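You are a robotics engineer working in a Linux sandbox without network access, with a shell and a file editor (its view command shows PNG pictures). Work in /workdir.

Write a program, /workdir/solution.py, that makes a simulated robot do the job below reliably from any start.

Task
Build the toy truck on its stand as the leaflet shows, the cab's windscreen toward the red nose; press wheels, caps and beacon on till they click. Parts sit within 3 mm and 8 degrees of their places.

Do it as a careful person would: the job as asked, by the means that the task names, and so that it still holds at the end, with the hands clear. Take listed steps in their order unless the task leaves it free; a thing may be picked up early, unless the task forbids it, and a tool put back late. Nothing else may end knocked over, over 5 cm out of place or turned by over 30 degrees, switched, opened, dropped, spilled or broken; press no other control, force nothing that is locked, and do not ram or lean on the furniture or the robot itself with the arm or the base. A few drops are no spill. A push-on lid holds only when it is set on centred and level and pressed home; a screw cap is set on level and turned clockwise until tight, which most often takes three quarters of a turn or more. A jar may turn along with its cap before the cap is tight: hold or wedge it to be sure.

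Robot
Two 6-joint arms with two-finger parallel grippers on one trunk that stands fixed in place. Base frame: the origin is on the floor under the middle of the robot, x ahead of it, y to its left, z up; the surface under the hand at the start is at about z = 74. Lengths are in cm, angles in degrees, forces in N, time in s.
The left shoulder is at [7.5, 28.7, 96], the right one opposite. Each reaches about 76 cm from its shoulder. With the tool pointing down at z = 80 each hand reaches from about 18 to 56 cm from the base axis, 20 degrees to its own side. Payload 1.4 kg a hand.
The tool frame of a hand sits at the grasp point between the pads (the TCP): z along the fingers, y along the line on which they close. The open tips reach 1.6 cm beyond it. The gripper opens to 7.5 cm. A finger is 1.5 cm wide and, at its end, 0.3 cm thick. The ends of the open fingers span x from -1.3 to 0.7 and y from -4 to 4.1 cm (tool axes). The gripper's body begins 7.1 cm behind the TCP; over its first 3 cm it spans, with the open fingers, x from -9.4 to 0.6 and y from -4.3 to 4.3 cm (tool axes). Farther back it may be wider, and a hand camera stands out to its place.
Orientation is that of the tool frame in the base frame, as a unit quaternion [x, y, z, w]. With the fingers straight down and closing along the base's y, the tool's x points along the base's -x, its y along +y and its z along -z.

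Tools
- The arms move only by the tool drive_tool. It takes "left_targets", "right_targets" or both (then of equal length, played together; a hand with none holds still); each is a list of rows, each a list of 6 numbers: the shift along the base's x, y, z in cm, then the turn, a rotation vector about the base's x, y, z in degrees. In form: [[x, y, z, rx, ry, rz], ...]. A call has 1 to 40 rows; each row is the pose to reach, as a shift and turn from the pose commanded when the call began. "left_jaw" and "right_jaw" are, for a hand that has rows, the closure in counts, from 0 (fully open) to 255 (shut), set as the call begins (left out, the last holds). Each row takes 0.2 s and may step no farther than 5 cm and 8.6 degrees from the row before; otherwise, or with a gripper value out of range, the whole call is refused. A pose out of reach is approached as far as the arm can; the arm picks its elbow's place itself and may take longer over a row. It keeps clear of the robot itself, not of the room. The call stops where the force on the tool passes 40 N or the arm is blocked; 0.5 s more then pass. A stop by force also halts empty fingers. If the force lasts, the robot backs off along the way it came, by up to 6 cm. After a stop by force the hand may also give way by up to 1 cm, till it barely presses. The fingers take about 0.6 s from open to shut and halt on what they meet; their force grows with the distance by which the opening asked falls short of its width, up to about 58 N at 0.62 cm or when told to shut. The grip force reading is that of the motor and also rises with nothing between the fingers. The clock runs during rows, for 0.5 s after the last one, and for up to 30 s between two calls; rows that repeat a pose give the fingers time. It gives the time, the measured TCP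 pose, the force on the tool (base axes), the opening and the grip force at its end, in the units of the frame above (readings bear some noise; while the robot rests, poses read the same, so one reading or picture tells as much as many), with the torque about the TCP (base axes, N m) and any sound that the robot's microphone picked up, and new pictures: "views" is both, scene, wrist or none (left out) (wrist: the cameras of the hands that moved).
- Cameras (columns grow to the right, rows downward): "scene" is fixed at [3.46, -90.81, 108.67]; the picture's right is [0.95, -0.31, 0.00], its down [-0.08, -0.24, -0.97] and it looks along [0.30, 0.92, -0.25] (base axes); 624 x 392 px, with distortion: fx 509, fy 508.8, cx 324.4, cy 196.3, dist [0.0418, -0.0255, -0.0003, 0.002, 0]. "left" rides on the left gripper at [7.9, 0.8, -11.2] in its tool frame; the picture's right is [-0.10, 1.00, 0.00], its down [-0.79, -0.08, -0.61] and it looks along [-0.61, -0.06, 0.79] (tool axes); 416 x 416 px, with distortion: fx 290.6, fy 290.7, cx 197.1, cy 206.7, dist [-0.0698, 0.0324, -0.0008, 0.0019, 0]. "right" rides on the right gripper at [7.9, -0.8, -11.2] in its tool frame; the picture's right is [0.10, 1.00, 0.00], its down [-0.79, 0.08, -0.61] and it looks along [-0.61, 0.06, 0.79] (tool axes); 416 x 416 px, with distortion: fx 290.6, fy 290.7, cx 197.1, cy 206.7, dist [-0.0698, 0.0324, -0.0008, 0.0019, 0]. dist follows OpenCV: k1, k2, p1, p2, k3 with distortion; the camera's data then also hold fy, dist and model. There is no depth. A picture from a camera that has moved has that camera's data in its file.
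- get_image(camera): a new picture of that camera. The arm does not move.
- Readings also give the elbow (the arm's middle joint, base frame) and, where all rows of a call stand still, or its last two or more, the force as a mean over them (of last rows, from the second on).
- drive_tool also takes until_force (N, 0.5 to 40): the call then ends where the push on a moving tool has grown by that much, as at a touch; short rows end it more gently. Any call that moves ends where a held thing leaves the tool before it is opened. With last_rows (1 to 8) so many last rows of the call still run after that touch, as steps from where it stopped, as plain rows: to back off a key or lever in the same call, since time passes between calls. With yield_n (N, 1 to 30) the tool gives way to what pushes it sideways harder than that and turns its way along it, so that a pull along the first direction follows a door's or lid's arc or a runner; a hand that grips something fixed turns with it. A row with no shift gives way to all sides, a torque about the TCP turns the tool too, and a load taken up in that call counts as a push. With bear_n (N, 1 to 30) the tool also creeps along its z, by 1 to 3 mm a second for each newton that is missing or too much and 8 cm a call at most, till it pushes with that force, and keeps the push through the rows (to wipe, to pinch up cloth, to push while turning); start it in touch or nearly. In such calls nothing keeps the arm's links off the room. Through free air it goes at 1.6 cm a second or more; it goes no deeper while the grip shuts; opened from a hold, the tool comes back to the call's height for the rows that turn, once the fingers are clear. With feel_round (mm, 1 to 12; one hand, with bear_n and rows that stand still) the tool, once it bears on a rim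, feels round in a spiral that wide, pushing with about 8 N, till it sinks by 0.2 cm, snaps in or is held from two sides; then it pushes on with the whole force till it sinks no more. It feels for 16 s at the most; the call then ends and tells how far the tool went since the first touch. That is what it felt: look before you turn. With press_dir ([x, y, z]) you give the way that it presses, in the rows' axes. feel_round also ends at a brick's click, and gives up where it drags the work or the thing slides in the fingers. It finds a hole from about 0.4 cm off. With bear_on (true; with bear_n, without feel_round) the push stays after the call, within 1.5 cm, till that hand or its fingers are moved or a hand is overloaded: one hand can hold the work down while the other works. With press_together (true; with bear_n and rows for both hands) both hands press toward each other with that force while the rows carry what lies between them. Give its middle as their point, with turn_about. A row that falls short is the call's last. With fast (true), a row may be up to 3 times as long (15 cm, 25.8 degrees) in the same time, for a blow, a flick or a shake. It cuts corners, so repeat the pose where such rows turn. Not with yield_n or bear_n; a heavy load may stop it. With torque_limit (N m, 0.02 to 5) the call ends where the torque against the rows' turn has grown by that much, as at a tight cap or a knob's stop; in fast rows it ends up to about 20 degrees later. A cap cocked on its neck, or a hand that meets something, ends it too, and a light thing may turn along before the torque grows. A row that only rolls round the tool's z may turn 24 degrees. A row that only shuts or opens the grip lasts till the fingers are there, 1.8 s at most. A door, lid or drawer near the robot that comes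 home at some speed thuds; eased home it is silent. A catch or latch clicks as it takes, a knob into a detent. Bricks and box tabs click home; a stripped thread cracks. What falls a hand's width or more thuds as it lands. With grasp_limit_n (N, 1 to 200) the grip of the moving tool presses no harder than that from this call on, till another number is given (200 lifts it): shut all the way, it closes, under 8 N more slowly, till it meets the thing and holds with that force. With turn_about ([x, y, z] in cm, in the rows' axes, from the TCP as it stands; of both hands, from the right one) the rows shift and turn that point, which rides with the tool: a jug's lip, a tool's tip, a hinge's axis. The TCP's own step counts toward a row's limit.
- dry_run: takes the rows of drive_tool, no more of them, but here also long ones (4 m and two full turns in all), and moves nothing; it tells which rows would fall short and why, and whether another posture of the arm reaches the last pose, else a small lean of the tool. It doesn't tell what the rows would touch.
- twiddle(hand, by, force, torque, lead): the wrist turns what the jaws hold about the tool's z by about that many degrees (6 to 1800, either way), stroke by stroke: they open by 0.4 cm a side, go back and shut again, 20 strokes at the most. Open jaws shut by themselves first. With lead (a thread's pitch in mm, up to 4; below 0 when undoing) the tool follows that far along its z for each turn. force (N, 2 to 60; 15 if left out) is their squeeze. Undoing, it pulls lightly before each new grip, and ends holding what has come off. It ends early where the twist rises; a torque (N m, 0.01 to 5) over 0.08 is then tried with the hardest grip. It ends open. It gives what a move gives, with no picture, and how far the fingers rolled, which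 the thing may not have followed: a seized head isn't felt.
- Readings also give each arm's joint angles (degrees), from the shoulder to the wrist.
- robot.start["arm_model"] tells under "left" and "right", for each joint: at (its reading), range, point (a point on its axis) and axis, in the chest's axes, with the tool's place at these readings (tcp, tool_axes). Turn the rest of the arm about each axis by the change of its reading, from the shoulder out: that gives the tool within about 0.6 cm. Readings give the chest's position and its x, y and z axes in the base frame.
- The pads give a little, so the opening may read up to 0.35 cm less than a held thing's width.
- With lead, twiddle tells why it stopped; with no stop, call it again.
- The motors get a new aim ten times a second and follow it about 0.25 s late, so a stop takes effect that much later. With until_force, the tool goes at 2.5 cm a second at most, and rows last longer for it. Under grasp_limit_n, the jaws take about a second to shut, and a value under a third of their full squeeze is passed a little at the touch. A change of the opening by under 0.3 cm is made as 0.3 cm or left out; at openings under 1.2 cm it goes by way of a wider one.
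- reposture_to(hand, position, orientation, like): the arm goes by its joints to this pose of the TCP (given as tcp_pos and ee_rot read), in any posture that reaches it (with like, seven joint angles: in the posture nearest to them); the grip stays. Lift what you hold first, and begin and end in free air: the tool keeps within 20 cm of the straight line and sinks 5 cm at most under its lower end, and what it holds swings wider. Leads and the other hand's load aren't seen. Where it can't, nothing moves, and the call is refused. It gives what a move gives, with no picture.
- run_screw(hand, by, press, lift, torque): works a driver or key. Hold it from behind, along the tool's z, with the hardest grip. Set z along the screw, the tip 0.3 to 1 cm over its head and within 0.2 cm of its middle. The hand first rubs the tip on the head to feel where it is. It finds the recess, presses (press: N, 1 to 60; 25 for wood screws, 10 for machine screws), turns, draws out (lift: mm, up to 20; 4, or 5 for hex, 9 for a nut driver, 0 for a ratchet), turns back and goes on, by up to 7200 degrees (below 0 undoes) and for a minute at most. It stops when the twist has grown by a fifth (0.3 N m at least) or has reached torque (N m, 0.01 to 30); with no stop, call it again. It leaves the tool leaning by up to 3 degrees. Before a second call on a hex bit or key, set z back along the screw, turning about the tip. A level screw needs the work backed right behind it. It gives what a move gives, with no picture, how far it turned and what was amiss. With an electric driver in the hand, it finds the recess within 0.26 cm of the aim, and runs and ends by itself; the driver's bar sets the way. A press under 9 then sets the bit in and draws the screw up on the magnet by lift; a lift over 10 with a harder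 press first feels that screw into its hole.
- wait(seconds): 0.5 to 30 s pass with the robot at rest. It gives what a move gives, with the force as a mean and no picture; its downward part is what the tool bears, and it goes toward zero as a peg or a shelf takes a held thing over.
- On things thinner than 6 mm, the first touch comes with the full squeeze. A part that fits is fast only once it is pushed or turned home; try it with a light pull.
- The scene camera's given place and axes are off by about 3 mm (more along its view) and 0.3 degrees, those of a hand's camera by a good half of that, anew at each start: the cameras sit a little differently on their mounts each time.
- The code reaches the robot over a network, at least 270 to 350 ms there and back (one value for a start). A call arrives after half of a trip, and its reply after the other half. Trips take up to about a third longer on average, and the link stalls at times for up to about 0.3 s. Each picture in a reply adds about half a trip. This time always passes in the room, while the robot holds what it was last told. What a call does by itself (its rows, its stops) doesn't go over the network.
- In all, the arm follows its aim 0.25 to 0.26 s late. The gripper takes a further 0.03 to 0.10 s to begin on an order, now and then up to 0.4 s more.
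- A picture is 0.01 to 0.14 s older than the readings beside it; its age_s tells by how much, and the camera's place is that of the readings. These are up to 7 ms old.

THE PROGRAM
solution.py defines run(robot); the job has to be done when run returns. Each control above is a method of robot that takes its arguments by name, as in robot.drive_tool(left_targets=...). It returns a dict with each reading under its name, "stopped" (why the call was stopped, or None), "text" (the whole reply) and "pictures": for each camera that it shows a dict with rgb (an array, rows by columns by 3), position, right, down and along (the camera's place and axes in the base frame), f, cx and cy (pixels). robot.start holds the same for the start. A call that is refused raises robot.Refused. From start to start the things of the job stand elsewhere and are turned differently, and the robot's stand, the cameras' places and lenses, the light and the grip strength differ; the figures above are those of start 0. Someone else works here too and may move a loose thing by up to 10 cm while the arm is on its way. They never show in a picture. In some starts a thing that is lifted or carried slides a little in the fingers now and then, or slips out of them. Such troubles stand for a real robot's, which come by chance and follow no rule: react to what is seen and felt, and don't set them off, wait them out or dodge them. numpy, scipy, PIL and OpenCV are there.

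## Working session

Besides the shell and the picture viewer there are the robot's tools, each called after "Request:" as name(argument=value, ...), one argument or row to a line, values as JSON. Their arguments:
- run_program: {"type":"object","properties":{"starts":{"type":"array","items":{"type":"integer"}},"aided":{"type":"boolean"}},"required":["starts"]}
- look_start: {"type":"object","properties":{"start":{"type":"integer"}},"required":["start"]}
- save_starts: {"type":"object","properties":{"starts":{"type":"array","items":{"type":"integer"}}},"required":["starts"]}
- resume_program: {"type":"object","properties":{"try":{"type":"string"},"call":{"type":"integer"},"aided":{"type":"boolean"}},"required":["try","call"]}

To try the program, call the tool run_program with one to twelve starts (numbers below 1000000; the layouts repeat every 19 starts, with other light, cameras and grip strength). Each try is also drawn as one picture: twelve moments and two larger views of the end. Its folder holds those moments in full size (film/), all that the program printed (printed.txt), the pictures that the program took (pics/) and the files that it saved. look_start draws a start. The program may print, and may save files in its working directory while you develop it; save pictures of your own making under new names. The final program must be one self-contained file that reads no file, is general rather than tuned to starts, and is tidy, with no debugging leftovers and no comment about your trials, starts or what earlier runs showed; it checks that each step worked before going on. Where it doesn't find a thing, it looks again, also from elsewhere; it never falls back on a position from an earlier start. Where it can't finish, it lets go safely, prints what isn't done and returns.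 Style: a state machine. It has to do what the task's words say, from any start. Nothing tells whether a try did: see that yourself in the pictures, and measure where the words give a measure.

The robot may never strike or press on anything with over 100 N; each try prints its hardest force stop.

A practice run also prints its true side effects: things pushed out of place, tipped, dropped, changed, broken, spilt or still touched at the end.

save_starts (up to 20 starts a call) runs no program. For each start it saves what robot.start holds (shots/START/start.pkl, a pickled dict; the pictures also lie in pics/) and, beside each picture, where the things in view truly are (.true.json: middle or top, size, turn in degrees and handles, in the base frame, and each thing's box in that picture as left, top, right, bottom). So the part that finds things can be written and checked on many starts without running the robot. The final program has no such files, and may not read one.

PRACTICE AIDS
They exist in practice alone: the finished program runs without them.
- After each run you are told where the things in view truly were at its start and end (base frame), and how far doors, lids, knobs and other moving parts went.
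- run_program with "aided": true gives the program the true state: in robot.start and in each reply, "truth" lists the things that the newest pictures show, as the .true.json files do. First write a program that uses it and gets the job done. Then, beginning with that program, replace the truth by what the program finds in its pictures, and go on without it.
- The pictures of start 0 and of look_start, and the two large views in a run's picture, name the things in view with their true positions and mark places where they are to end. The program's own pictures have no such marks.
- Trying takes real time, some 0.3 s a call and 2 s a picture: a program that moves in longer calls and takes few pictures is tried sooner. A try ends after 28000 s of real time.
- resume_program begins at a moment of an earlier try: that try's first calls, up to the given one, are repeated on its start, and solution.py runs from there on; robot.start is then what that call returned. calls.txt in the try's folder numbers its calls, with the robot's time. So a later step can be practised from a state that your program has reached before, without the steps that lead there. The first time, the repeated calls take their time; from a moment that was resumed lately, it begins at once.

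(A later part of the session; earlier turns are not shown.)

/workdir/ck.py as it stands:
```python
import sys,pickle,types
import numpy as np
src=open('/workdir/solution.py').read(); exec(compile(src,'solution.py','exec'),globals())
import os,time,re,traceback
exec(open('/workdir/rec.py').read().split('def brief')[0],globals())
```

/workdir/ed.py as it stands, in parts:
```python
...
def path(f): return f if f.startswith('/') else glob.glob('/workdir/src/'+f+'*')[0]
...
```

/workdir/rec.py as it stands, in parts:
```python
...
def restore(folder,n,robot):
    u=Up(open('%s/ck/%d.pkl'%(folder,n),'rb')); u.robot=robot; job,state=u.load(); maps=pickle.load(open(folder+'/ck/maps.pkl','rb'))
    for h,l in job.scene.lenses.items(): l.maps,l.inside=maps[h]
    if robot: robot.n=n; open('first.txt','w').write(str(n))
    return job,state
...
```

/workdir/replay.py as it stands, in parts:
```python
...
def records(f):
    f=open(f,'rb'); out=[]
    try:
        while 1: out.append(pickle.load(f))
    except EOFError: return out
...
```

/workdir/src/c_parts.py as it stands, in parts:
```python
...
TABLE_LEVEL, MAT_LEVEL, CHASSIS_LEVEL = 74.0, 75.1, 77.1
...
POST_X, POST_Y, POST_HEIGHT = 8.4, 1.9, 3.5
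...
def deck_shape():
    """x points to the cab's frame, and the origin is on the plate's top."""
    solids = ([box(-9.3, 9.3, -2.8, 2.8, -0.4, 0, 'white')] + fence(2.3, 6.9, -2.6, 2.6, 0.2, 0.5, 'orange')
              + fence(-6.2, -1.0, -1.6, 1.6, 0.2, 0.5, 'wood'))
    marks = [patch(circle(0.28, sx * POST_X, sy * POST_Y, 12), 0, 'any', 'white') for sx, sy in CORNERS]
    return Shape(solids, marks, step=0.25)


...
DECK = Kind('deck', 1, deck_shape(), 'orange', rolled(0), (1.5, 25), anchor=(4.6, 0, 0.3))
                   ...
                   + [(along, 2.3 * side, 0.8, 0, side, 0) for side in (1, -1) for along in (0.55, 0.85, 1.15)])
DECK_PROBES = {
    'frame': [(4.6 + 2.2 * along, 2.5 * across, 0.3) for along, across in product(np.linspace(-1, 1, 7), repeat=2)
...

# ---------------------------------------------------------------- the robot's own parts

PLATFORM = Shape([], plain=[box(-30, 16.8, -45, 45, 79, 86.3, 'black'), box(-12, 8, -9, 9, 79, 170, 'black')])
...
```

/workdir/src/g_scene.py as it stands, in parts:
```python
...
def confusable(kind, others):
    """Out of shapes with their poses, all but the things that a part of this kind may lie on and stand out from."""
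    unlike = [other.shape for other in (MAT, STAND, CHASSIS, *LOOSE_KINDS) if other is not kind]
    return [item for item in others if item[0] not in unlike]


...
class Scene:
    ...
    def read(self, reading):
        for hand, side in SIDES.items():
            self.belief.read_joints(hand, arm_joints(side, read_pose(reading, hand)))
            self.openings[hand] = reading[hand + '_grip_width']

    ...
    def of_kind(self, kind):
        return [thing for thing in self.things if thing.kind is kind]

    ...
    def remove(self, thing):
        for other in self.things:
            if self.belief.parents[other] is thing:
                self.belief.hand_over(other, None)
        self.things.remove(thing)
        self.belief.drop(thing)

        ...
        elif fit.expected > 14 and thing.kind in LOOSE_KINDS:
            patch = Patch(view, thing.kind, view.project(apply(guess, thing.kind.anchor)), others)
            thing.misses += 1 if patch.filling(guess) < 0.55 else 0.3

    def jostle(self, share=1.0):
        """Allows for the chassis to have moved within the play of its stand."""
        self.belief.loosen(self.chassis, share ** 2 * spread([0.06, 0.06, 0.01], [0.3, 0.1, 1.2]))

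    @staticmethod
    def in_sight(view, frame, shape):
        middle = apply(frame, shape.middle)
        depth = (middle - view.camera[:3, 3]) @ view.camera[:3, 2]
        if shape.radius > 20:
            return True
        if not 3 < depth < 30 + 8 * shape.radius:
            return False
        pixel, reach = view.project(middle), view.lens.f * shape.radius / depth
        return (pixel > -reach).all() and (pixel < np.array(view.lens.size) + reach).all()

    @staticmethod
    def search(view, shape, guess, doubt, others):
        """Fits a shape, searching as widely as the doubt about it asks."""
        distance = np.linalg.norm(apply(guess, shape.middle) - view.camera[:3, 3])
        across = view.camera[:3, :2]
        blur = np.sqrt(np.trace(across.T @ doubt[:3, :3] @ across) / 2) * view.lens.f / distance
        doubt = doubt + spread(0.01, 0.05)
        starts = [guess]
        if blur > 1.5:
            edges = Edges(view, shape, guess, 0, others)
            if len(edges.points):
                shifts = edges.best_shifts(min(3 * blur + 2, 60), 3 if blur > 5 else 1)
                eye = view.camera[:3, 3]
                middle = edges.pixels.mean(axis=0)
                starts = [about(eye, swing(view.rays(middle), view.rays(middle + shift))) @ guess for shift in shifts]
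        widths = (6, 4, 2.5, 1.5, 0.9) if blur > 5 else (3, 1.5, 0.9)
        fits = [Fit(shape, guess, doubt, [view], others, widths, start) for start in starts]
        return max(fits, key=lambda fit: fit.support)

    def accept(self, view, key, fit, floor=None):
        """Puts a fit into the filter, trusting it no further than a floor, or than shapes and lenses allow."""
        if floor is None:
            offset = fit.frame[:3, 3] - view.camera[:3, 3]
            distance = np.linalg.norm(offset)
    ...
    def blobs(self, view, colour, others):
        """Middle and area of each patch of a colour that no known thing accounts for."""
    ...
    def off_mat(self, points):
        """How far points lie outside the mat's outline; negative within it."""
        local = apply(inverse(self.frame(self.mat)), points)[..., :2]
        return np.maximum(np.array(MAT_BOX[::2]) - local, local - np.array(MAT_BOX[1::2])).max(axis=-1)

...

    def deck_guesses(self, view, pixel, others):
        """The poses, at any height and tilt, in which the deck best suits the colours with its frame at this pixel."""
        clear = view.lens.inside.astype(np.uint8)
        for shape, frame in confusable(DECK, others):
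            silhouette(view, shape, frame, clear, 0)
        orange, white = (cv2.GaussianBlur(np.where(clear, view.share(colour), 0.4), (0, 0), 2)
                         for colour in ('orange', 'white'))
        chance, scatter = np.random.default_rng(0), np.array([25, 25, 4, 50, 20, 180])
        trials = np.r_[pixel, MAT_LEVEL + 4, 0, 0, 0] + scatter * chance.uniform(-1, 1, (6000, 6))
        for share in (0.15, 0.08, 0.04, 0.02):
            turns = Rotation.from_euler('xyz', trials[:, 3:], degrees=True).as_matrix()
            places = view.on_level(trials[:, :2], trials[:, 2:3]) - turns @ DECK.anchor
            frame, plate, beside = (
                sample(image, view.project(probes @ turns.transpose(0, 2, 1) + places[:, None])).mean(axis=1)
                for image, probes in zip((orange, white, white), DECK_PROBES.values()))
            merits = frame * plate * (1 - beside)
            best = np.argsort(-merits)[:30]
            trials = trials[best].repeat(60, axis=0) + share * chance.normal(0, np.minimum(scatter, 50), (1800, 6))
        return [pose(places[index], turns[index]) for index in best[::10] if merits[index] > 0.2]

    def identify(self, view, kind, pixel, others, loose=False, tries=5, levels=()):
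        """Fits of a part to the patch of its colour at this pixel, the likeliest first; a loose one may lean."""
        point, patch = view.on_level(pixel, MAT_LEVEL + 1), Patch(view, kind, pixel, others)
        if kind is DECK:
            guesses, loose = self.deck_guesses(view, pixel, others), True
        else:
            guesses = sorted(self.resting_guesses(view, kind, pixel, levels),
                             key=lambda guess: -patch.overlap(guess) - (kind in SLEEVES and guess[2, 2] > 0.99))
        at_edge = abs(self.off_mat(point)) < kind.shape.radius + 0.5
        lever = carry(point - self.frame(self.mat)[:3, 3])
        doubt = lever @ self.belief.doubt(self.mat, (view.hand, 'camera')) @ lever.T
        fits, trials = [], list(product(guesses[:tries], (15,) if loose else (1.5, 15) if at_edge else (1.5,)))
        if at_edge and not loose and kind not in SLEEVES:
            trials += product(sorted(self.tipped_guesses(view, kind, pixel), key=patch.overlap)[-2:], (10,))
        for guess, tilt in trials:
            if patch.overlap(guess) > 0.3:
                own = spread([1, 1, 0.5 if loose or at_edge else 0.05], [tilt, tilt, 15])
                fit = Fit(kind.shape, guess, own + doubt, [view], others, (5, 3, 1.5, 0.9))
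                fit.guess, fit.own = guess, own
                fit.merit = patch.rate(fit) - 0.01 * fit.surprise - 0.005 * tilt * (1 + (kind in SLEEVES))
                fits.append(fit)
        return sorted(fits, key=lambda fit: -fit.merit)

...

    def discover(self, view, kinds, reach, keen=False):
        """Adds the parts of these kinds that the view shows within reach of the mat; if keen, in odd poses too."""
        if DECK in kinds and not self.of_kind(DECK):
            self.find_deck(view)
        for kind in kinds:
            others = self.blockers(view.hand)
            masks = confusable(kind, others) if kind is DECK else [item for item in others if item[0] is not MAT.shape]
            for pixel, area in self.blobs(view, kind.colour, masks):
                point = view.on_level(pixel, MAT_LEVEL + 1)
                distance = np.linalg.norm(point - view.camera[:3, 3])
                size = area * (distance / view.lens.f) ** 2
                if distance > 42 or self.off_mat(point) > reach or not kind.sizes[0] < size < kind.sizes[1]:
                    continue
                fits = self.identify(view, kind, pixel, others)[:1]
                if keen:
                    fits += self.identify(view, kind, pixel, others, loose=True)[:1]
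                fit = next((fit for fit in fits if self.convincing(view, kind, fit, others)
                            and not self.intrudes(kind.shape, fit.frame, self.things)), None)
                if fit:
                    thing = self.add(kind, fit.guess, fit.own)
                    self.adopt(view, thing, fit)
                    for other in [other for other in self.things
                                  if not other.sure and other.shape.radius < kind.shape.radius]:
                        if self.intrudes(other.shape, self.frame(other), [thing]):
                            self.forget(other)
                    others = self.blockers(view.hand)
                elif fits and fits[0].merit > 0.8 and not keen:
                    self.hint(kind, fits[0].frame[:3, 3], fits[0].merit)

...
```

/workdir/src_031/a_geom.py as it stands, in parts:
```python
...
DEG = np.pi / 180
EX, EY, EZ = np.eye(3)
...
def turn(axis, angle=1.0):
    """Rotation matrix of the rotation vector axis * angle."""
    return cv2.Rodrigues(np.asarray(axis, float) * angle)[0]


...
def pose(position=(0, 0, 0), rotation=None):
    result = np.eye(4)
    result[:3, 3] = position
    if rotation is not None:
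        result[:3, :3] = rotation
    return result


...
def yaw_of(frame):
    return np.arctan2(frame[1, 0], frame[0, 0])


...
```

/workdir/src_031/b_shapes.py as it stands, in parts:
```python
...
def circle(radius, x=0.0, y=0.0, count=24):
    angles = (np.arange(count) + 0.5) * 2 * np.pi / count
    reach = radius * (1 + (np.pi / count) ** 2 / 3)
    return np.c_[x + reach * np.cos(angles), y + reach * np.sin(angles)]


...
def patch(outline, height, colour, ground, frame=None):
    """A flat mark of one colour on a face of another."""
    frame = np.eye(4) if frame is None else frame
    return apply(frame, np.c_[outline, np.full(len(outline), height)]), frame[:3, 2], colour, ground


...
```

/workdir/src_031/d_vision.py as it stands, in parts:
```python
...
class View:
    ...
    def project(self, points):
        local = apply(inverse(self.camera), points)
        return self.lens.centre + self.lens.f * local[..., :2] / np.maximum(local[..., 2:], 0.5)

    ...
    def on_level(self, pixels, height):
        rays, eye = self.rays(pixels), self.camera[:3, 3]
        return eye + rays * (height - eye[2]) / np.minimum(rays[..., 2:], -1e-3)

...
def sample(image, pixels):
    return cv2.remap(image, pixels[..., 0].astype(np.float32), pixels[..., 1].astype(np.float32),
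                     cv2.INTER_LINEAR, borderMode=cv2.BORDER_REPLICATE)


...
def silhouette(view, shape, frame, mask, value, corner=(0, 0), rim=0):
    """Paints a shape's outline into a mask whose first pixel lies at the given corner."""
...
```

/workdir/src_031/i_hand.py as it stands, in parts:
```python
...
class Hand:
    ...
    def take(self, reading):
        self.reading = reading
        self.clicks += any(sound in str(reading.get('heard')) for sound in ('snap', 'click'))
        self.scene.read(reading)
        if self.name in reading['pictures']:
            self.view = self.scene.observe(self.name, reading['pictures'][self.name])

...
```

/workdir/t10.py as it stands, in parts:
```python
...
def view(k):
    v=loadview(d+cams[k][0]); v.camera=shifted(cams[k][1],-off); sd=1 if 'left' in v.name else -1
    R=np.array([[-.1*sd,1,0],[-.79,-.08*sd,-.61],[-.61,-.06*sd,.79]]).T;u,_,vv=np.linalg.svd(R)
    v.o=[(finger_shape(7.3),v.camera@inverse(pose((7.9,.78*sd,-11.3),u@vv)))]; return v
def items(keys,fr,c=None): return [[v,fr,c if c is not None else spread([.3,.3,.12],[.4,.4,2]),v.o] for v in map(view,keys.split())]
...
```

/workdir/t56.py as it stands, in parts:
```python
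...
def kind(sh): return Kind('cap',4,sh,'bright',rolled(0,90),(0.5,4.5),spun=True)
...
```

View /workdir/v/a.png

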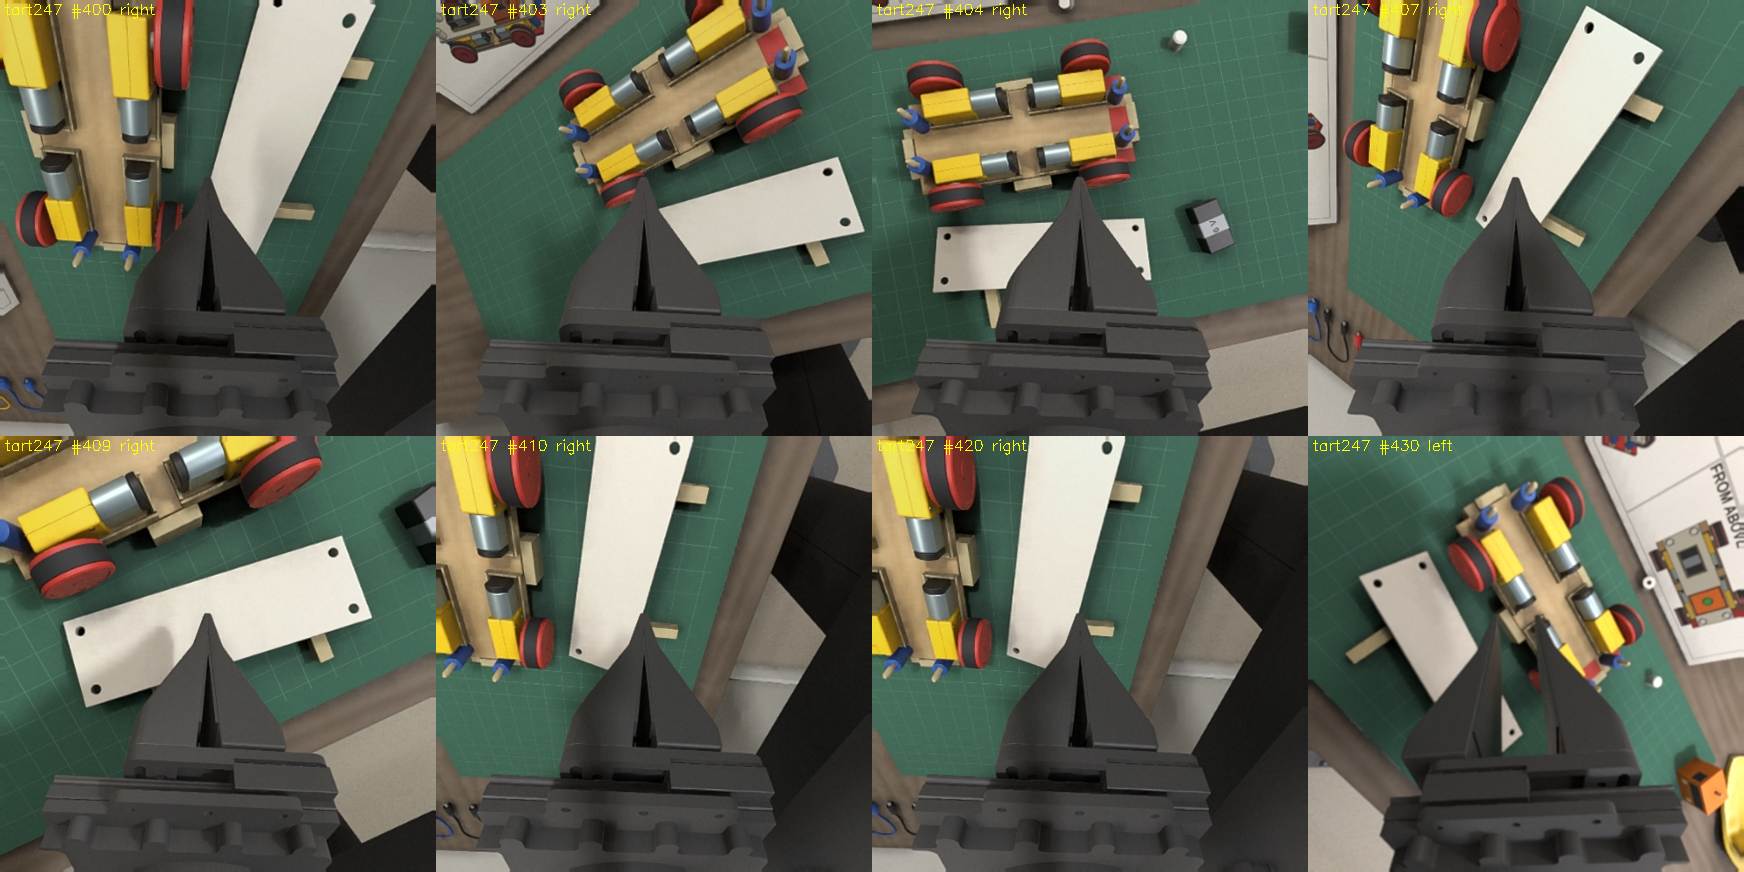

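```bash
cd /workdir; cat src/i_hand.py; cat src/h_room.py
```

```text
# ---------------------------------------------------------------- moving a hand

class Setback(Exception):
    """A step did not work; the job looks again and tries anew."""


def steps_between(start, end, shift, angle):
    """Even steps from one pose to another, none longer than this."""
    change = twist_between(start, end)
    count = int(np.ceil(max(np.linalg.norm(change[:3]) / shift, np.linalg.norm(change[3:]) / angle, 1e-6)))
    return [twisted(start, change * (k + 1) / count) for k in range(count)]


def upward(tool):
    """The way up in the plane of the fingers, along which they pass clear of what lies between them."""
    return unit(EZ - tool[2, 1] * tool[:3, 1])


class Hand:
    """Moves one arm by the corrected kinematics, and takes its pictures into the scene."""

    LAG = np.r_[[0.35] * 3, [1.2 * DEG] * 3]
    FRICTION = np.array([0.04, 0.3, 0.28, 0.28, 0.1, 0.15]) * DEG
    STIFFNESS = np.array([7, 7.5, 6, 0.25, 0.22, 0.18]) / DEG

    def __init__(self, robot, scene, name):
        self.robot, self.scene, self.name, self.side = robot, scene, name, SIDES[name]
        self.command = read_pose(robot.start, name)
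        self.reading, self.view = robot.start, None
        self.load, self.lead, self.clicks = None, np.zeros(6), 0

    def __repr__(self):
        return self.name

    @property
    def joints(self):
        return self.scene.belief.joints[self.name]

    @property
    def tool(self):
        return self.scene.frame(self.name)

    @property
    def opening(self):
        return self.scene.openings[self.name]

    @property
    def grip(self):
        """The held thing's pose in the tool frame."""
        return self.scene.belief.values[self.load]

    def joints_for(self, tools):
        return self.scene.belief.joints_for(self.name, tools)

    def play(self, aims, look=False, opening=None, rest=1, touching=False, **options):
        """Plays poses of the tool, as the motors read them, as rows. Tells whether all were reached."""
        aims = [step for start, end in zip([self.command, *aims], aims)
                for step in steps_between(start, end, 4.6, 8 * DEG)]
        while True:
            rows = []
            while aims and len(rows) < 36 - rest and (not rows or np.linalg.norm(rows[-1][3:]) < 150):
                aim = aims.pop(0)
                rows.append(twist_between(self.command, aim) / [1, 1, 1, DEG, DEG, DEG])
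            rows = [row.round(3).tolist() for row in rows + rows[-1:] * (0 if aims else rest)]
            arguments = {self.name + '_targets': rows, 'views': 'wrist' if look and not aims else 'none', **options}
            if opening is not None:
                arguments[self.name + '_jaw'] = int(np.clip(round(255 * (1 - opening / 7.6)), 0, 255))
            try:
                self.take(self.robot.drive_tool(**arguments))
            except self.robot.Refused as refusal:
                raise Setback('a move was refused (%s)' % refusal) from refusal
            reached = not self.reading['stopped'] and 'out of reach' not in self.reading['text']
            read = read_pose(self.reading, self.name)
            lag = twist_between(read, aim) * reached
            self.command = twisted(read, lag if touching else np.clip(lag, -self.LAG, self.LAG))
            if not reached or not aims:
                return reached

    def drive(self, path, *arguments, **options):
        """Goes along a path of joint readings."""
        return self.play(arm_chain(self.side, np.array(path))[2], *arguments, **options)

    def take_slack(self, direction):
        """Sets the lead that the joints need against their friction while the tool goes this way."""
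        tool = self.tool
        change = self.joints_for(tool) - self.joints_for(shifted(tool, -0.7 * direction))
        slack = np.clip(np.nan_to_num(change) / 2, -self.FRICTION, self.FRICTION)
        self.lead = twist_between(*arm_chain(self.side, np.array([self.joints, self.joints + slack]))[2])

    def creep(self, path, **options):
        """Goes along a path of joint readings with the lead added, and keeps pushing on what it meets."""
        return self.play([twisted(aim, self.lead) for aim in arm_chain(self.side, path)[2]], touching=True, **options)

    def approach(self, tool, direction, run=0.7, sway=0.0, learn=0.8, **options):
        """Comes to a pose with a run-up, so that friction holds each joint back as it did the last time.

        Of what the tool then misses, the share learn is added to the lead.
        """
        run_up = sway * unit(np.cross(tool[:3, 3] - SHOULDER * [1, self.side, 1], EZ)) - run * direction
        while run > 0.1 and joint_room(self.joints_for(shifted(tool, run_up))) < 0:
            run, run_up = 0.7 * run, 0.7 * run_up
        path = self.reachable([shifted(tool, share * run_up) for share in (0.6, 0.3, 0)])
        path = np.concatenate([self.line(shifted(tool, run_up)), path])
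        reached = self.creep(path, **options)
        miss = twist_between(*arm_chain(self.side, np.array([self.joints, path[-1]]))[2])
        if not reached or np.linalg.norm(miss[:3]) > 1.4:
            raise Setback('the %s hand was held up' % self.name)
        self.lead = np.clip(self.lead + learn * miss, -2 * self.LAG, 2 * self.LAG)
        self.lead[:3] -= max(self.lead[:3] @ direction - 0.4, 0) * direction

    def advance(self, tool, step=0.3, **options):
        """Goes on in the way of the last approach; what it meets is pushed only by the give of the joints."""
        return self.creep(self.line(tool, step), **options)

    def give(self, joints, point, force):
        """How far the joints give when the hand pushes with this force (N) at a point in the tool frame."""
        points, axes, tool = arm_chain(self.side, joints)
        return np.cross(axes, apply(tool, point) - points) @ force / 100 / self.STIFFNESS

    def push(self, tool, point, force):
        """Holds a pose while the force builds up, and then lets the force go again."""
        joints = self.reachable([tool])[0]
        shares = np.r_[np.linspace(0, 1, 9), 1, 1, np.linspace(1, 0, 6)][:, None]
        self.creep(joints + shares * self.give(joints, point, force))

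    def take(self, reading):
        self.reading = reading
        self.clicks += any(sound in str(reading.get('heard')) for sound in ('snap', 'click'))
        self.scene.read(reading)
        if self.name in reading['pictures']:
            self.view = self.scene.observe(self.name, reading['pictures'][self.name])

    def look(self):
        self.view = self.scene.observe(self.name, self.robot.get_image(camera=self.name)['pictures'][self.name])
        return self.view

    def sees(self, thing):
        """Whether the last picture showed the thing where it is believed to be."""
        return thing in self.view.fits and self.view.fits[thing].taken

    def jaws(self, opening, look=False):
        self.play([self.command], look, opening, rest=2, touching=True)

    def shut(self, force=200):
        """Shuts the fingers, with no more than this force (N) till they are next shut."""
        self.play([self.command], opening=0, rest=2, touching=True, grasp_limit_n=force)

    def park(self):
        if np.abs(self.joints - REST_JOINTS).max() > 3 * DEG:
            self.travel(REST_JOINTS)

    def set_down(self):
        """Lowers the held thing onto what lies under it, and lets go."""
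        height = Relief(self.room()).above(apply(self.scene.frame(self.load), self.load.shape.cloud)).min()
        self.advance(shifted(self.tool, -height * EZ), 0.7)
        self.scene.belief.hand_over(self.load, None)
        self.load = None
        self.jaws(min(self.opening + 0.8, OPEN))
        self.rise()

    def room(self, wary=False):
        return Room(self.scene, self.name, wary=wary)

    def route(self, joints, opening=None, room=None):
        load = (self.load.shape, self.grip) if self.load else None
        return (room or self.room()).route(self.joints, joints, max(self.opening, opening or 0), load)

    def hover(self, tool, **options):
        """Goes to, or nearly to, a pose in free air."""
        joints = self.scene.belief.joints_near(self.name, tool)
        if joint_room(joints) < -2 * DEG:
            raise Setback('the %s hand cannot reach that far' % self.name)
        self.travel(joints, **options)

    def travel(self, joints, look=False, opening=None, path=None):
        """Goes to these joint readings by a clear way."""
        path = self.route(joints, opening) if path is None else path
        if path is None:
            raise Setback('no clear way for the %s hand' % self.name)
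        path = np.r_[[self.joints], path]
        if not self.drive(path[1:], look, opening, rest=2 if look else 0):
            if 'left the tool' in str(self.reading['stopped']):
                self.jaws(0)
                raise Setback('the %s slipped out of the fingers' % self.load)
            passed = np.linalg.norm(path - self.joints, axis=1).argmin()
            self.drive(path[max(passed - 1, 0)::-1][:4])
            raise Setback('the %s hand was held up on its way' % self.name)

    def reachable(self, tools):
        path = self.joints_for(np.array(tools))
        if joint_room(path).min() < -2 * DEG:
            raise Setback('the %s hand cannot reach that far' % self.name)
        return path

    def line(self, tool, step=1.5):
        """Joint readings along the straight way to a tool pose, as far as it is within reach."""
        tools = steps_between(self.tool, tool, step, 5 * DEG)
        path = self.joints_for(np.array(tools))
        return np.r_[[self.joints], path[joint_room(path) > -2 * DEG]][-len(tools):]

    def rise(self, height=3.5, **options):
        """Lifts the hand, as far as it reaches: straight up with a load, else along the fingers."""
        way = EZ if self.load else upward(self.tool)
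        tools = [shifted(self.tool, up * way) for up in np.arange(0.35, height + 0.1, 0.7)]
        path = np.r_[self.joints_for(np.array(tools[:2])),
                     [self.scene.belief.joints_near(self.name, tool) for tool in tools[2:]]]
        return self.drive([self.joints, *path[joint_room(path) > -2 * DEG]], **options)

    def viewpoints(self, target, distance, steepness=None, azimuth=None, aside=21 * DEG):
        """Joint readings from which the camera sees a point from about this distance, the best first.

        The sight is wished to fall this steeply and to run along this azimuth.
        """
        mount = self.scene.belief.values[self.name, 'camera']
        sight = np.array([-np.sin(aside), 0, np.cos(aside)])
        grids = np.meshgrid(np.arange(-180, 180, 15), np.arange(-40, 51, 10), (-25, 0, 25))
        yaws, tilts, rolls = (grid.ravel() * DEG for grid in grids)
        rotations = axis_turns(2, yaws) @ axis_turns(0, rolls) @ axis_turns(1, -tilts) @ DOWN
        sights = rotations @ sight
        tools = np.tile(np.eye(4), (len(rotations), 1, 1))
        tools[:, :3, :3], tools[:, :3, 3] = rotations, target - distance * sights - rotations @ mount[:3, 3]
        joints = self.joints_for(tools)
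        costs = 0.25 * np.linalg.norm(joints - self.joints, axis=1) + 0.3 * np.abs(rolls)
        if steepness is not None:
            costs += 2 * np.abs(np.arcsin(-sights[:, 2]) - steepness)
        if azimuth is not None:
            costs += np.abs((np.arctan2(sights[:, 1], sights[:, 0]) - azimuth + np.pi) % (2 * np.pi) - np.pi)
        fine = joint_room(joints) > 4 * DEG
        return [(joints[index], tools[index]) for index in np.argsort(costs) if fine[index]]

    def look_at(self, target, distance, steepness=None, azimuth=None, margin=1.4):
        """Takes the camera to a place from which it sees a point, and gives the view, or None."""
        room, tried = self.room(wary=True), 0
        load = (self.load.shape, self.grip) if self.load else None
        for reach in (distance, distance + 4, distance + 9):
            for joints, tool in self.viewpoints(target, reach, steepness, azimuth):
                if (room.in_view(tool, target) and room.arm_fits(joints)
                        and room.hand_gap(tool, self.opening, load) > margin):
                    path, tried = self.route(joints, room=room), tried + 1
                    if path is not None:
                        self.travel(joints, look=True, path=path)
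                        return self.view
                    if tried > 5:
                        return None
        return None

# ---------------------------------------------------------------- keeping clear

OPEN = 7.5
CRUISE = MAT_LEVEL + 5.5
HIGH_JOINTS = np.array([0, 0, 95, 75, 90, 0]) * DEG
REST_JOINTS = np.array([-35, -5, 98, 77, 90, 0]) * DEG
DECK_RESTS = Shape([box(-7, 7, -2, 2, -1.4, -0.45, 'any')], step=0.5)


def arm_balls(side, joints):
    """Balls (x, y, z, radius) that cover an arm from its shoulder to its fingertips."""
    points, _, tool = arm_chain(side, joints)
    knee = points[2] + (points[3] - points[2]) * 0.2
    stretches = [(points[1], points[2], 5.0, 6), (knee, points[3], 5.0, 6), (points[3], points[4], 4.0, 3)]
    balls = [np.c_[np.linspace(a, b, count), np.full(count, radius)] for a, b, radius, count in stretches]
    hand = np.array([[-4.4, 0, -13, 3.5], [-4.4, 0, -8, 5], [-6.5, 3.5, -6.5, 3.3], [-6.5, -3.5, -6.5, 3.3],
                     [-1.5, 3.5, -6, 3.3], [-1.5, -3.5, -6, 3.3], [-1.2, 2, -1.5, 3], [-1.2, -2, -1.5, 3],
                     [3, 0, -13, 2], [8.5, 0, -12.3, 2.8]])
    return np.concatenate(balls + [np.c_[apply(tool, hand[:, :3]), hand[:, 3]]])


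def ball_gap(some, others):
    return (np.linalg.norm(some[:, None, :3] - others[:, :3], axis=2) - some[:, 3:] - others[:, 3]).min()


class Room:
    """What one hand must keep clear of, as things now lie.

    If alone, the other arm is taken to be at rest; if wary, a missing part is taken to lie anywhere on the truck.
    """

    FAR = 1.5

    def __init__(self, scene, hand, without=(), alone=False, wary=False):
        self.scene, self.hand, self.side = scene, hand, SIDES[hand]
        self.items = [(PLATFORM, np.eye(4))]
        self.walls = list(self.items)
        for thing in scene.things:
            if thing not in without and scene.holder(thing) != hand:
                self.items.append((thing.shape, scene.frame(thing)))
        if scene.mat:
            self.items.append((DECK_RESTS, scene.frame(scene.mat) @ ON_RESTS))
        if wary and scene.missing:
            top = 0.7 + 2 * scene.missing.shape.half.max()
            self.items.append((Shape([box(-10, 10, -4.5, 4.5, 0, top, 'any')], step=1.0), scene.frame(scene.lead)))
        if scene.leaflet:
            self.walls.append((LEAFLET.shape, scene.frame(scene.leaflet)))
        elif scene.chassis:
            self.walls += [(LEAFLET.shape, scene.frame(scene.chassis) @ pose((x, 13, -3))) for x in (-8, 8)]
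            self.items += self.walls[1:]
        self.backs = [inverse(frame) for _, frame in self.items]
        self.middles = np.array([apply(frame, shape.middle) for shape, frame in self.items])
        self.radii = np.array([shape.radius for shape, _ in self.items])
        self.cloud = np.concatenate([apply(frame, shape.cloud) for shape, frame in self.items])
        other = 'left' if hand == 'right' else 'right'
        self.other_arm = arm_balls(-self.side, REST_JOINTS if alone else scene.belief.joints[other])
        self.apart = min(5.5, ball_gap(arm_balls(self.side, scene.belief.joints[hand]), self.other_arm) - 0.3)

    def gap(self, shape, frame, floor=True):
        """The distance, up to FAR, between a shape at this pose and all things, the table among them."""
        points = apply(frame, shape.cloud)
        gap = min(self.FAR, points[:, 2].min() - TABLE_LEVEL) if floor else self.FAR
        near = np.linalg.norm(self.middles - apply(frame, shape.middle), axis=1) < self.radii + shape.radius + gap
        for index in np.flatnonzero(near):
            other = self.items[index][0]
            local = other.near(apply(self.backs[index], points), gap)
            if len(local):
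                gap = min(gap, other.distance(local).min())
            if gap < -0.2:
                return gap
        local = shape.near(apply(inverse(frame), self.cloud), gap)
        return min(gap, shape.distance(local).min()) if len(local) else gap

    def arm_fits(self, joints, spare=1.5):
        """Whether the arm's links are clear of the table, the leaflet, the robot and the other arm."""
        balls = arm_balls(self.side, joints)
        links = balls[6:15]
        if (links[:, 2] - links[:, 3]).min() < MAT_LEVEL + 3:
            return False
        if any((shape.distance(apply(inverse(frame), links[:, :3])) < links[:, 3]).any()
               for shape, frame in self.walls):
            return False
        mount = [[*(SHOULDER * [1, self.side, 1] + up * EZ), 6.5] for up in (-8, -4, 0, 3)]
        return (ball_gap(balls, self.other_arm) > self.apart + spare
                and ball_gap(balls[15:], np.r_[mount, balls[:5]]) > 0.25 + spare / 2)

    def in_view(self, tool, point):
        """Whether neither the robot nor the leaflet stands between the hand's camera and a point."""
        eye = apply(tool, self.scene.mounts[self.hand][:3, 3])
        return not any(shape.hides(apply(inverse(frame), eye), apply(inverse(frame), [point]), 0.7, 3)[0]
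                       for shape, frame in self.walls)

    def hand_gap(self, tool, opening, load=None):
        """The least distance of the hand, and of a load (shape, pose in the tool), from all things."""
        gap = self.gap(hand_shape(self.side, round(opening, 1)), tool)
        return min(gap, self.gap(load[0], tool @ load[1])) if load and gap > 0 else gap

    def lowest(self, tool, opening, load):
        points = apply(tool, hand_shape(self.side, round(opening, 1)).corners)
        return min(points[:, 2].min(), apply(tool @ load[1], load[0].corners)[:, 2].min() if load else np.inf)

    def route(self, start, end, opening, load=None, margin=1.0):
        """Joint readings that lead from start to end clear of everything, or None.

        Far from both ends the way runs higher than any part that may lie unseen on the mat.
        """
        belief = self.scene.belief
        ends = belief.tool_at(self.hand, np.array([start, end]))
        slack = np.array([min(self.hand_gap(tool, opening, load), margin) - 0.2 for tool in ends])
        lows = np.array([self.lowest(tool, opening, load) for tool in ends])

        def clear(a, b):
            path = between(self.side, a, b, 1.5, 5 * DEG)
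            tools = belief.tool_at(self.hand, path)
            for index in np.argsort(np.arange(len(path)) % 4):
                away = tools[index, :3, 3] - ends[:, :3, 3]
                needed = min(margin, *(slack + 0.15 * (np.linalg.norm(away, axis=1) - 3.5).clip(0)))
                height = min(CRUISE - 1, *(lows - 0.7 + 0.6 * np.linalg.norm(away[:, :2], axis=1)))
                if (self.lowest(tools[index], opening, load) < height or not self.arm_fits(path[index], 0)
                        or self.hand_gap(tools[index], opening, load) < needed):
                    return False
            return True

        def raised(joints, level):
            """A stop straight above these joint readings, with the hand's lowest point at a level."""
            tool = belief.tool_at(self.hand, joints)
            height = level - self.lowest(tool, opening, load)
            stop = belief.joints_near(self.hand, shifted(tool, height * EZ))
            return stop if height > 0.1 and joint_room(stop) > 0 else joints

        def arch(low, high, via=None):
            """Stops over both ends, and between them so that the way does not sag."""
            levels = np.maximum(lows, CRUISE) + [low, high]
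            first, last = raised(start, levels[0]), raised(end, levels[1])
            shares = (0.25, 0.5, 0.75) if np.linalg.norm(last - first) > 30 * DEG else ()
            middle = [raised(first + share * (last - first), np.interp(share, [0, 1], levels)) for share in shares]
            return [first, *(middle if via is None else [via]), last]

        def detours():
            yield []
            for low, high in ((0, 0), (3, 0), (0, 3), (3, 3), (7, 3), (3, 7), (7, 7), (12, 12)):
                yield arch(low, high)
            for height in (3, 8, 14):
                yield arch(height, height, HIGH_JOINTS)
            chance = np.random.default_rng(0)
            for _ in range(25):
                via = (start + end) / 2 + chance.normal(size=6) * [0.4, 0.3, 0.4, 0.4, 0.4, 0.6] - [0, 0.3, 0, 0, 0, 0]
                if joint_room(via) > 0:
                    yield arch(4, 4, via)

        for detour in detours():
            legs = [(a, b) for a, b in zip([start] + detour, detour + [end]) if a is not b]
            if all(clear(a, b) for a, b in legs):
                path = np.concatenate([[start]] + [between(self.side, a, b, 4.0, 7.5 * DEG) for a, b in legs])
                return eased(self.side, path)
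        return None


class Relief:
    """The height of everything in a room over a grid on the floor."""

    CELL, CORNER, SIZE = 0.2, np.array([0.0, -75.0]), np.array([475, 750])

    def __init__(self, room):
        self.heights = np.full(self.SIZE, TABLE_LEVEL, np.float32)
        for shape, frame in room.items:
            for solid in shape.solids:
                corners = apply(frame, solid.corners)
                low, high = self.cells(corners.min(axis=0) - 0.3), self.cells(corners.max(axis=0) + 0.3) + 1
                window = slice(low[0], high[0]), slice(low[1], high[1])
                x, y = self.CORNER[:, None, None] + self.CELL * np.mgrid[window]
                self.heights[window] = np.maximum(self.heights[window], solid.top(frame, x, y, 0.05))

    def cells(self, points):
        return np.clip((points[..., :2] - self.CORNER) / self.CELL + 0.5, 0, self.SIZE - 1).astype(int)

    def above(self, points):
        """How high each point is over what lies under it."""
        cells = self.cells(points)
        return points[..., 2] - self.heights[cells[..., 0], cells[..., 1]]


def eased(side, path):
    """The steps of a path after its first point, made shorter near its end and held at its sharp turns."""
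    points = arm_chain(side, path)[2][:, :3, 3]
    steps, result = np.diff(points, axis=0), []
    for index, step in enumerate(steps):
        if (index and min(np.linalg.norm(steps[index - 1:index + 1], axis=1)) > 0.7
                and angle_between(steps[index - 1], step) > 45 * DEG):
            result.append(path[index])
        near = np.linalg.norm(points[index + 1] - points[-1]) < 3
        result += list(between(side, path[index], path[index + 1], 1.5, 4 * DEG)) if near else [path[index + 1]]
    return np.array(result)


def between(side, start, end, shift, angle):
    """Even steps of the joints from start to end, in none of which the tool goes farther than this."""
    tools = arm_chain(side, np.linspace(start, end, 9))[2]
    shifts = np.linalg.norm(np.diff(tools[:, :3, 3], axis=0), axis=1)
    angles = np.arccos(np.clip(((tools[1:, :3, :3] * tools[:-1, :3, :3]).sum(axis=(1, 2)) - 1) / 2, -1, 1))
    count = int(np.ceil(8 * max(shifts.max() / shift, angles.max() / angle, 1e-6)))
    return np.linspace(start, end, count + 1)[1:]
```

```bash
cd /workdir; grep -h "SETBACK.*slipped" runs/0[2-3]*/notes.txt | sed -E 's/.*@[0-9]+ //' | sort | uniq -c | sort -rn; ls -d runs/0[2-3]* | wc -l; grep -l "deck slipped" runs/*/printed.txt; grep -h "slipped" runs/029*/printed.txt | sort | uniq -c; for r in runs/030* runs/033*; do echo -n "$(grep -c slipped $r/printed.txt) "; done
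```

```text
      3 put_down: the motor slipped out of the fingers
      3 put_down: the cap slipped out of the fingers
      3 bring: the motor slipped out of the fingers
      2 bring: the deck slipped out of the fingers
      2 bring: the battery slipped out of the fingers
      1 put_down: the wheel slipped out of the fingers
      1 put_down: the battery slipped out of the fingers
      1 pick: the motor slipped out of the fingers
      1 pick: the battery slipped out of the fingers
      1 bring: the spacer slipped out of the fingers
      1 bring: the cap slipped out of the fingers
      1 bring: the cab slipped out of the fingers
      1 bring: the beacon slipped out of the fingers
104
runs/033_start247/printed.txt
runs/034_start247/printed.txt
runs/035_start247/printed.txt
0 0 1 0 0 0 0 1 0 0 0 0 0 0 0 0 0 0 0 0 0 1 2 0 
```

```bash
cd /workdir; grep -n "def patch" -A14 src/b_shapes.py; ./p.sh <<'E'
sub('c_parts',"""    marks = [patch(circle(0.28, sx * POST_X, sy * POST_Y, 12), 0, 'any', 'white') for sx, sy in CORNERS]
""","""    marks = [patch(circle(0.28, sx * POST_X, sy * POST_Y, 12), 0, 'any', 'white', side)
             for sx, sy in CORNERS for side in (pose(), pose((0, 0, -0.4), turn(EX, np.pi)))]
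""")
s=open('/workdir/src/c_parts.py').read()
a=s.index('DECK_PROBES = {'); b=s.index("\n# ---------------------------------------------------------------- the robot's own parts")
s=s[:a]+'''ON_CAB_FRAME = np.array([(4.6 + 2.2 * along, 2.5 * across, 0.3)
                         for along, across in product(np.linspace(-1, 1, 7), repeat=2) if 1 in np.abs([along, across])])
ON_PLATE = np.array([(along, across, 0) for along in (-8.9, -7.2, -5, -3.5, -2, 0, 1.3, 4, 5.2, 7.8, 8.9)
                     for across in (-2.4, 0, 2.4) if not 2 < along < 7 or not across])
BESIDE_PLATE = np.array([*product(np.linspace(-9, 9, 9), (-3.5, 3.5), [0]), *product((-10, 10), (-2, 0, 2), [0])])
'''+s[b:]
open('/workdir/src/c_parts.py','w').write(s)
s=open('/workdir/src/g_scene.py').read()
a=s.index('    def deck_guesses('); b=s.index("    def identify(")
s=s[:a]+'''    @staticmethod
    def deck_guesses(view, pixel, others, flipped):
        """The poses, at any height and tilt, in which the deck near this pixel best suits the colours.

        Its top shows the orange frame; flipped, it is white at both ends. The best trials are varied ever less.
        """
        def share(image, points):
            return sample(image, view.project(points @ turns.transpose(0, 2, 1) + places[:, None])).mean(axis=1)

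        clear = view.lens.inside.astype(np.uint8)
        for shape, frame in confusable(DECK, others):
            silhouette(view, shape, frame, clear, 0)
        orange, white = (cv2.GaussianBlur(np.where(clear, view.share(colour), 0.4), (0, 0), 2)
                         for colour in ('orange', 'white'))
        chance, scatter = np.random.default_rng(0), np.array([*[80 if flipped else 25] * 2, 4, 50, 20, 180])
        trials = np.r_[pixel, MAT_LEVEL + 4, 180 * flipped, 0, 0] + scatter * chance.uniform(-1, 1, (6000, 6))
        for spray in (0.15, 0.08, 0.04, 0.02):
            turns = Rotation.from_euler('xyz', trials[:, 3:], degrees=True).as_matrix()
            places = view.on_level(trials[:, :2], trials[:, 2:3]) - turns @ DECK.anchor
            ends = (np.minimum(*(share(white, ON_CAB_FRAME * [end, 0.9, -1]) for end in (1, -1))) ** 2 if flipped
                    else share(orange, ON_CAB_FRAME))
            merits = ends * share(white, ON_PLATE) * (1 - share(white, BESIDE_PLATE))
            best = np.argsort(-merits)[:30]
            trials = trials[best].repeat(60, axis=0) + spray * chance.normal(0, np.minimum(scatter, 50), (1800, 6))
        return [pose(places[index], turns[index]) for index in best[::10] if merits[index] > 0.2 + 0.25 * flipped]

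'''+s[b:]
open('/workdir/src/g_scene.py','w').write(s)
sub('g_scene',"""            guesses, loose = self.deck_guesses(view, pixel, others), True
""","""            guesses = self.deck_guesses(view, pixel, others, False) or self.deck_guesses(view, pixel, others, True)
            loose = True
""")
sub('g_scene',"""            for pixel, area in self.blobs(view, kind.colour, masks):
                point = view.on_level(pixel, MAT_LEVEL + 1)
                distance = np.linalg.norm(point - view.camera[:3, 3])
                size = area * (distance / view.lens.f) ** 2
                if distance > 42 or self.off_mat(point) > reach or not kind.sizes[0] < size < kind.sizes[1]:
                    continue
""","""            for pixel in self.signs(view, kind, masks, reach):
""")
sub('g_scene',"""    def discover(self,""",'''    def signs(self, view, kind, masks, reach):
        """The middles of the patches, within reach of the mat, that have the colour and size for a kind of part."""
        looks = [(kind.colour, kind.sizes)]
        if kind is DECK and self.missing is DECK:
            looks.append(('bright', (25, 200)))
        for colour, (least, most) in looks:
            for pixel, area in self.blobs(view, colour, masks):
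                point = view.on_level(pixel, MAT_LEVEL + 1)
                distance = np.linalg.norm(point - view.camera[:3, 3])
                if distance < 42 and self.off_mat(point) < reach and least < area * (distance / view.lens.f) ** 2 < most:
                    yield pixel

    def discover(self,''')
E
python3 build.py; cat > dk.py <<'E'
exec(open('ck.py').read())
from replay import records
import time
def dec(r): return dict(r,pictures={k:dict(p,rgb=cv2.imdecode(p['rgb'],1)) for k,p in r['pictures'].items()})
d='runs/'+sys.argv[1]; log=records(d+'/log.pkl'); first=int(open(d+'/first.txt').read()) if os.path.exists(d+'/first.txt') else 0
job,st=restore(d,402,None); sc=job.scene; sc.missing=DECK
for n in range(403,int(sys.argv[2])):
    r=log[n-first][2]
    for name in r['pictures']:
        h=job.hands[name]; h.take(dec(r)); v=h.view
        t=time.time(); sc.discover(v,[DECK],9); t=time.time()-t
        got=sc.of_kind(DECK)
        print(n,name,v.anchored,'%.2fs'%t,[ (sc.frame(g)[:3,3],sc.frame(g)[:3,2],int(yaw_of(sc.frame(g))/DEG),float(round(g.quality,2))) for g in got])
        for g in list(got): sc.remove(g)
E
export OMP_NUM_THREADS=1 OPENBLAS_NUM_THREADS=1; python3 dk.py 035_start247 433 > /tmp/a.txt & python3 dk.py 033_start247 470 > /tmp/b.txt; wait; cat /tmp/a.txt; grep -v "\[\]" /tmp/b.txt
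```

```text
70:def patch(outline, height, colour, ground, frame=None):
71-    """A flat mark of one colour on a face of another."""
72-    frame = np.eye(4) if frame is None else frame
73-    return apply(frame, np.c_[outline, np.full(len(outline), height)]), frame[:3, 2], colour, ground
74-
75-
76-class Shape:
77-    """A rigid thing of solids and marks, with points along the edges that a camera can find.
78-
79-    Each point has a tangent and, for the faces to its left and right, a normal and a colour.
80-    Solids given as plain take up room and hide things, but their edges are not sought.
81-    """
82-
83-    def __init__(self, solids, marks=(), plain=(), step=0.2, creases=True):
84-        self.solids = list(solids) + list(plain)
3335 lines
403 right True 0.92s [(array([32.026, -4.032, 73.545]), array([-0.147, -0.257, -0.955]), -94, 0.76)]
404 right True 0.75s []
405 right True 0.82s []
406 right True 0.60s []
407 right True 1.07s [(array([32.679, -5.463, 74.479]), array([ 0.306,  0.185, -0.934]), 85, 0.78)]
408 right True 0.81s [(array([32.575, -3.693, 76.237]), array([-0.235,  0.035, -0.971]), 81, 0.95)]
409 right True 0.74s [(array([32.589, -3.667, 76.334]), array([-0.241,  0.034, -0.97 ]), 81, 0.92)]
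410 right True 0.87s [(array([32.633, -3.436, 76.213]), array([-0.212,  0.018, -0.977]), -98, 0.87)]
412 right True 0.19s []
413 right True 0.43s []
414 right True 0.21s []
415 right True 0.01s []
417 right True 0.04s []
418 right True 0.01s []
419 right True 0.01s []
420 right True 0.84s [(array([32.79 , -2.55 , 75.445]), array([-0.195, -0.037, -0.98 ]), 81, 0.63)]
421 right True 0.61s []
423 left True 0.33s [(array([33.263, -3.799, 75.303]), array([-0.193,  0.049, -0.98 ]), 82, 0.66)]
424 left True 0.19s []
425 left True 0.01s []
426 left True 0.01s []
427 left False 0.01s []
428 left False 0.01s []
430 left True 0.80s []
431 left True 0.66s []
432 left True 0.77s []
403 right True 1.59s [(array([39.958, -3.31 , 80.815]), array([ 0.111, -0.   , -0.994]), -91, 0.85)]
404 right True 1.47s [(array([40.033, -3.297, 80.55 ]), array([ 0.112,  0.001, -0.994]), 88, 0.82)]
405 right True 1.31s [(array([40.188, -0.449, 80.193]), array([ 0.134,  0.002, -0.991]), -91, 0.5), (array([40.045, -3.392, 80.68 ]), array([-0.109, -0.004,  0.994]), -91, 0.71)]
406 right True 0.86s [(array([40.164, -3.085, 80.142]), array([ 0.118, -0.   , -0.993]), -91, 0.84)]
407 right True 1.23s [(array([40.014, -3.278, 80.954]), array([-0.108,  0.011,  0.994]), -91, 0.7)]
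408 right True 1.29s [(array([40.02 , -3.293, 80.972]), array([-0.104,  0.01 ,  0.995]), -91, 0.72)]
409 right True 1.17s [(array([40.031, -3.336, 80.959]), array([-0.084, -0.001,  0.996]), -91, 0.65)]
410 right True 1.22s [(array([40.082, -3.235, 80.818]), array([-0.114, -0.004,  0.994]), -91, 0.66)]
420 right True 1.14s [(array([40.07 , -3.238, 80.829]), array([-0.118, -0.006,  0.993]), -91, 0.67)]
430 left True 1.16s [(array([40.057, -3.321, 80.892]), array([-0.114,  0.001,  0.993]), -91, 0.63)]
431 left True 1.19s [(array([40.031, -3.339, 80.9  ]), array([-0.105, -0.006,  0.994]), -91, 0.66)]
432 left True 1.28s [(array([39.984, -3.232, 81.102]), array([-0.118, -0.001,  0.993]), -91, 0.62)]
433 left True 1.22s [(array([40.015, -3.321, 80.978]), array([-0.104, -0.004,  0.995]), -91, 0.67)]
436 left True 0.93s [(array([40.011, -3.366, 80.938]), array([-0.117,  0.001,  0.993]), -91, 0.64)]
438 left True 1.19s [(array([40.287, -3.532, 79.998]), array([ 0.228, -0.009, -0.974]), 88, 0.72)]
449 right True 1.42s [(array([40.077, -3.262, 80.939]), array([-0.076, -0.004,  0.997]), -91, 0.63)]
458 right True 1.45s [(array([40.143, -3.278, 80.314]), array([ 0.113,  0.002, -0.994]), -91, 0.84)]
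459 right True 1.30s [(array([40.059, -3.315, 80.829]), array([-0.104, -0.003,  0.995]), -91, 0.71)]
460 right True 1.45s [(array([40.038, -3.354, 80.877]), array([-0.105, -0.006,  0.995]), -91, 0.72)]
461 right True 0.98s [(array([40.273, -3.37 , 79.248]), array([ 0.115,  0.151, -0.982]), -90, 0.53)]
466 right True 1.16s [(array([40.101, -3.232, 80.865]), array([-0.112,  0.003,  0.994]), -91, 0.72)]
```

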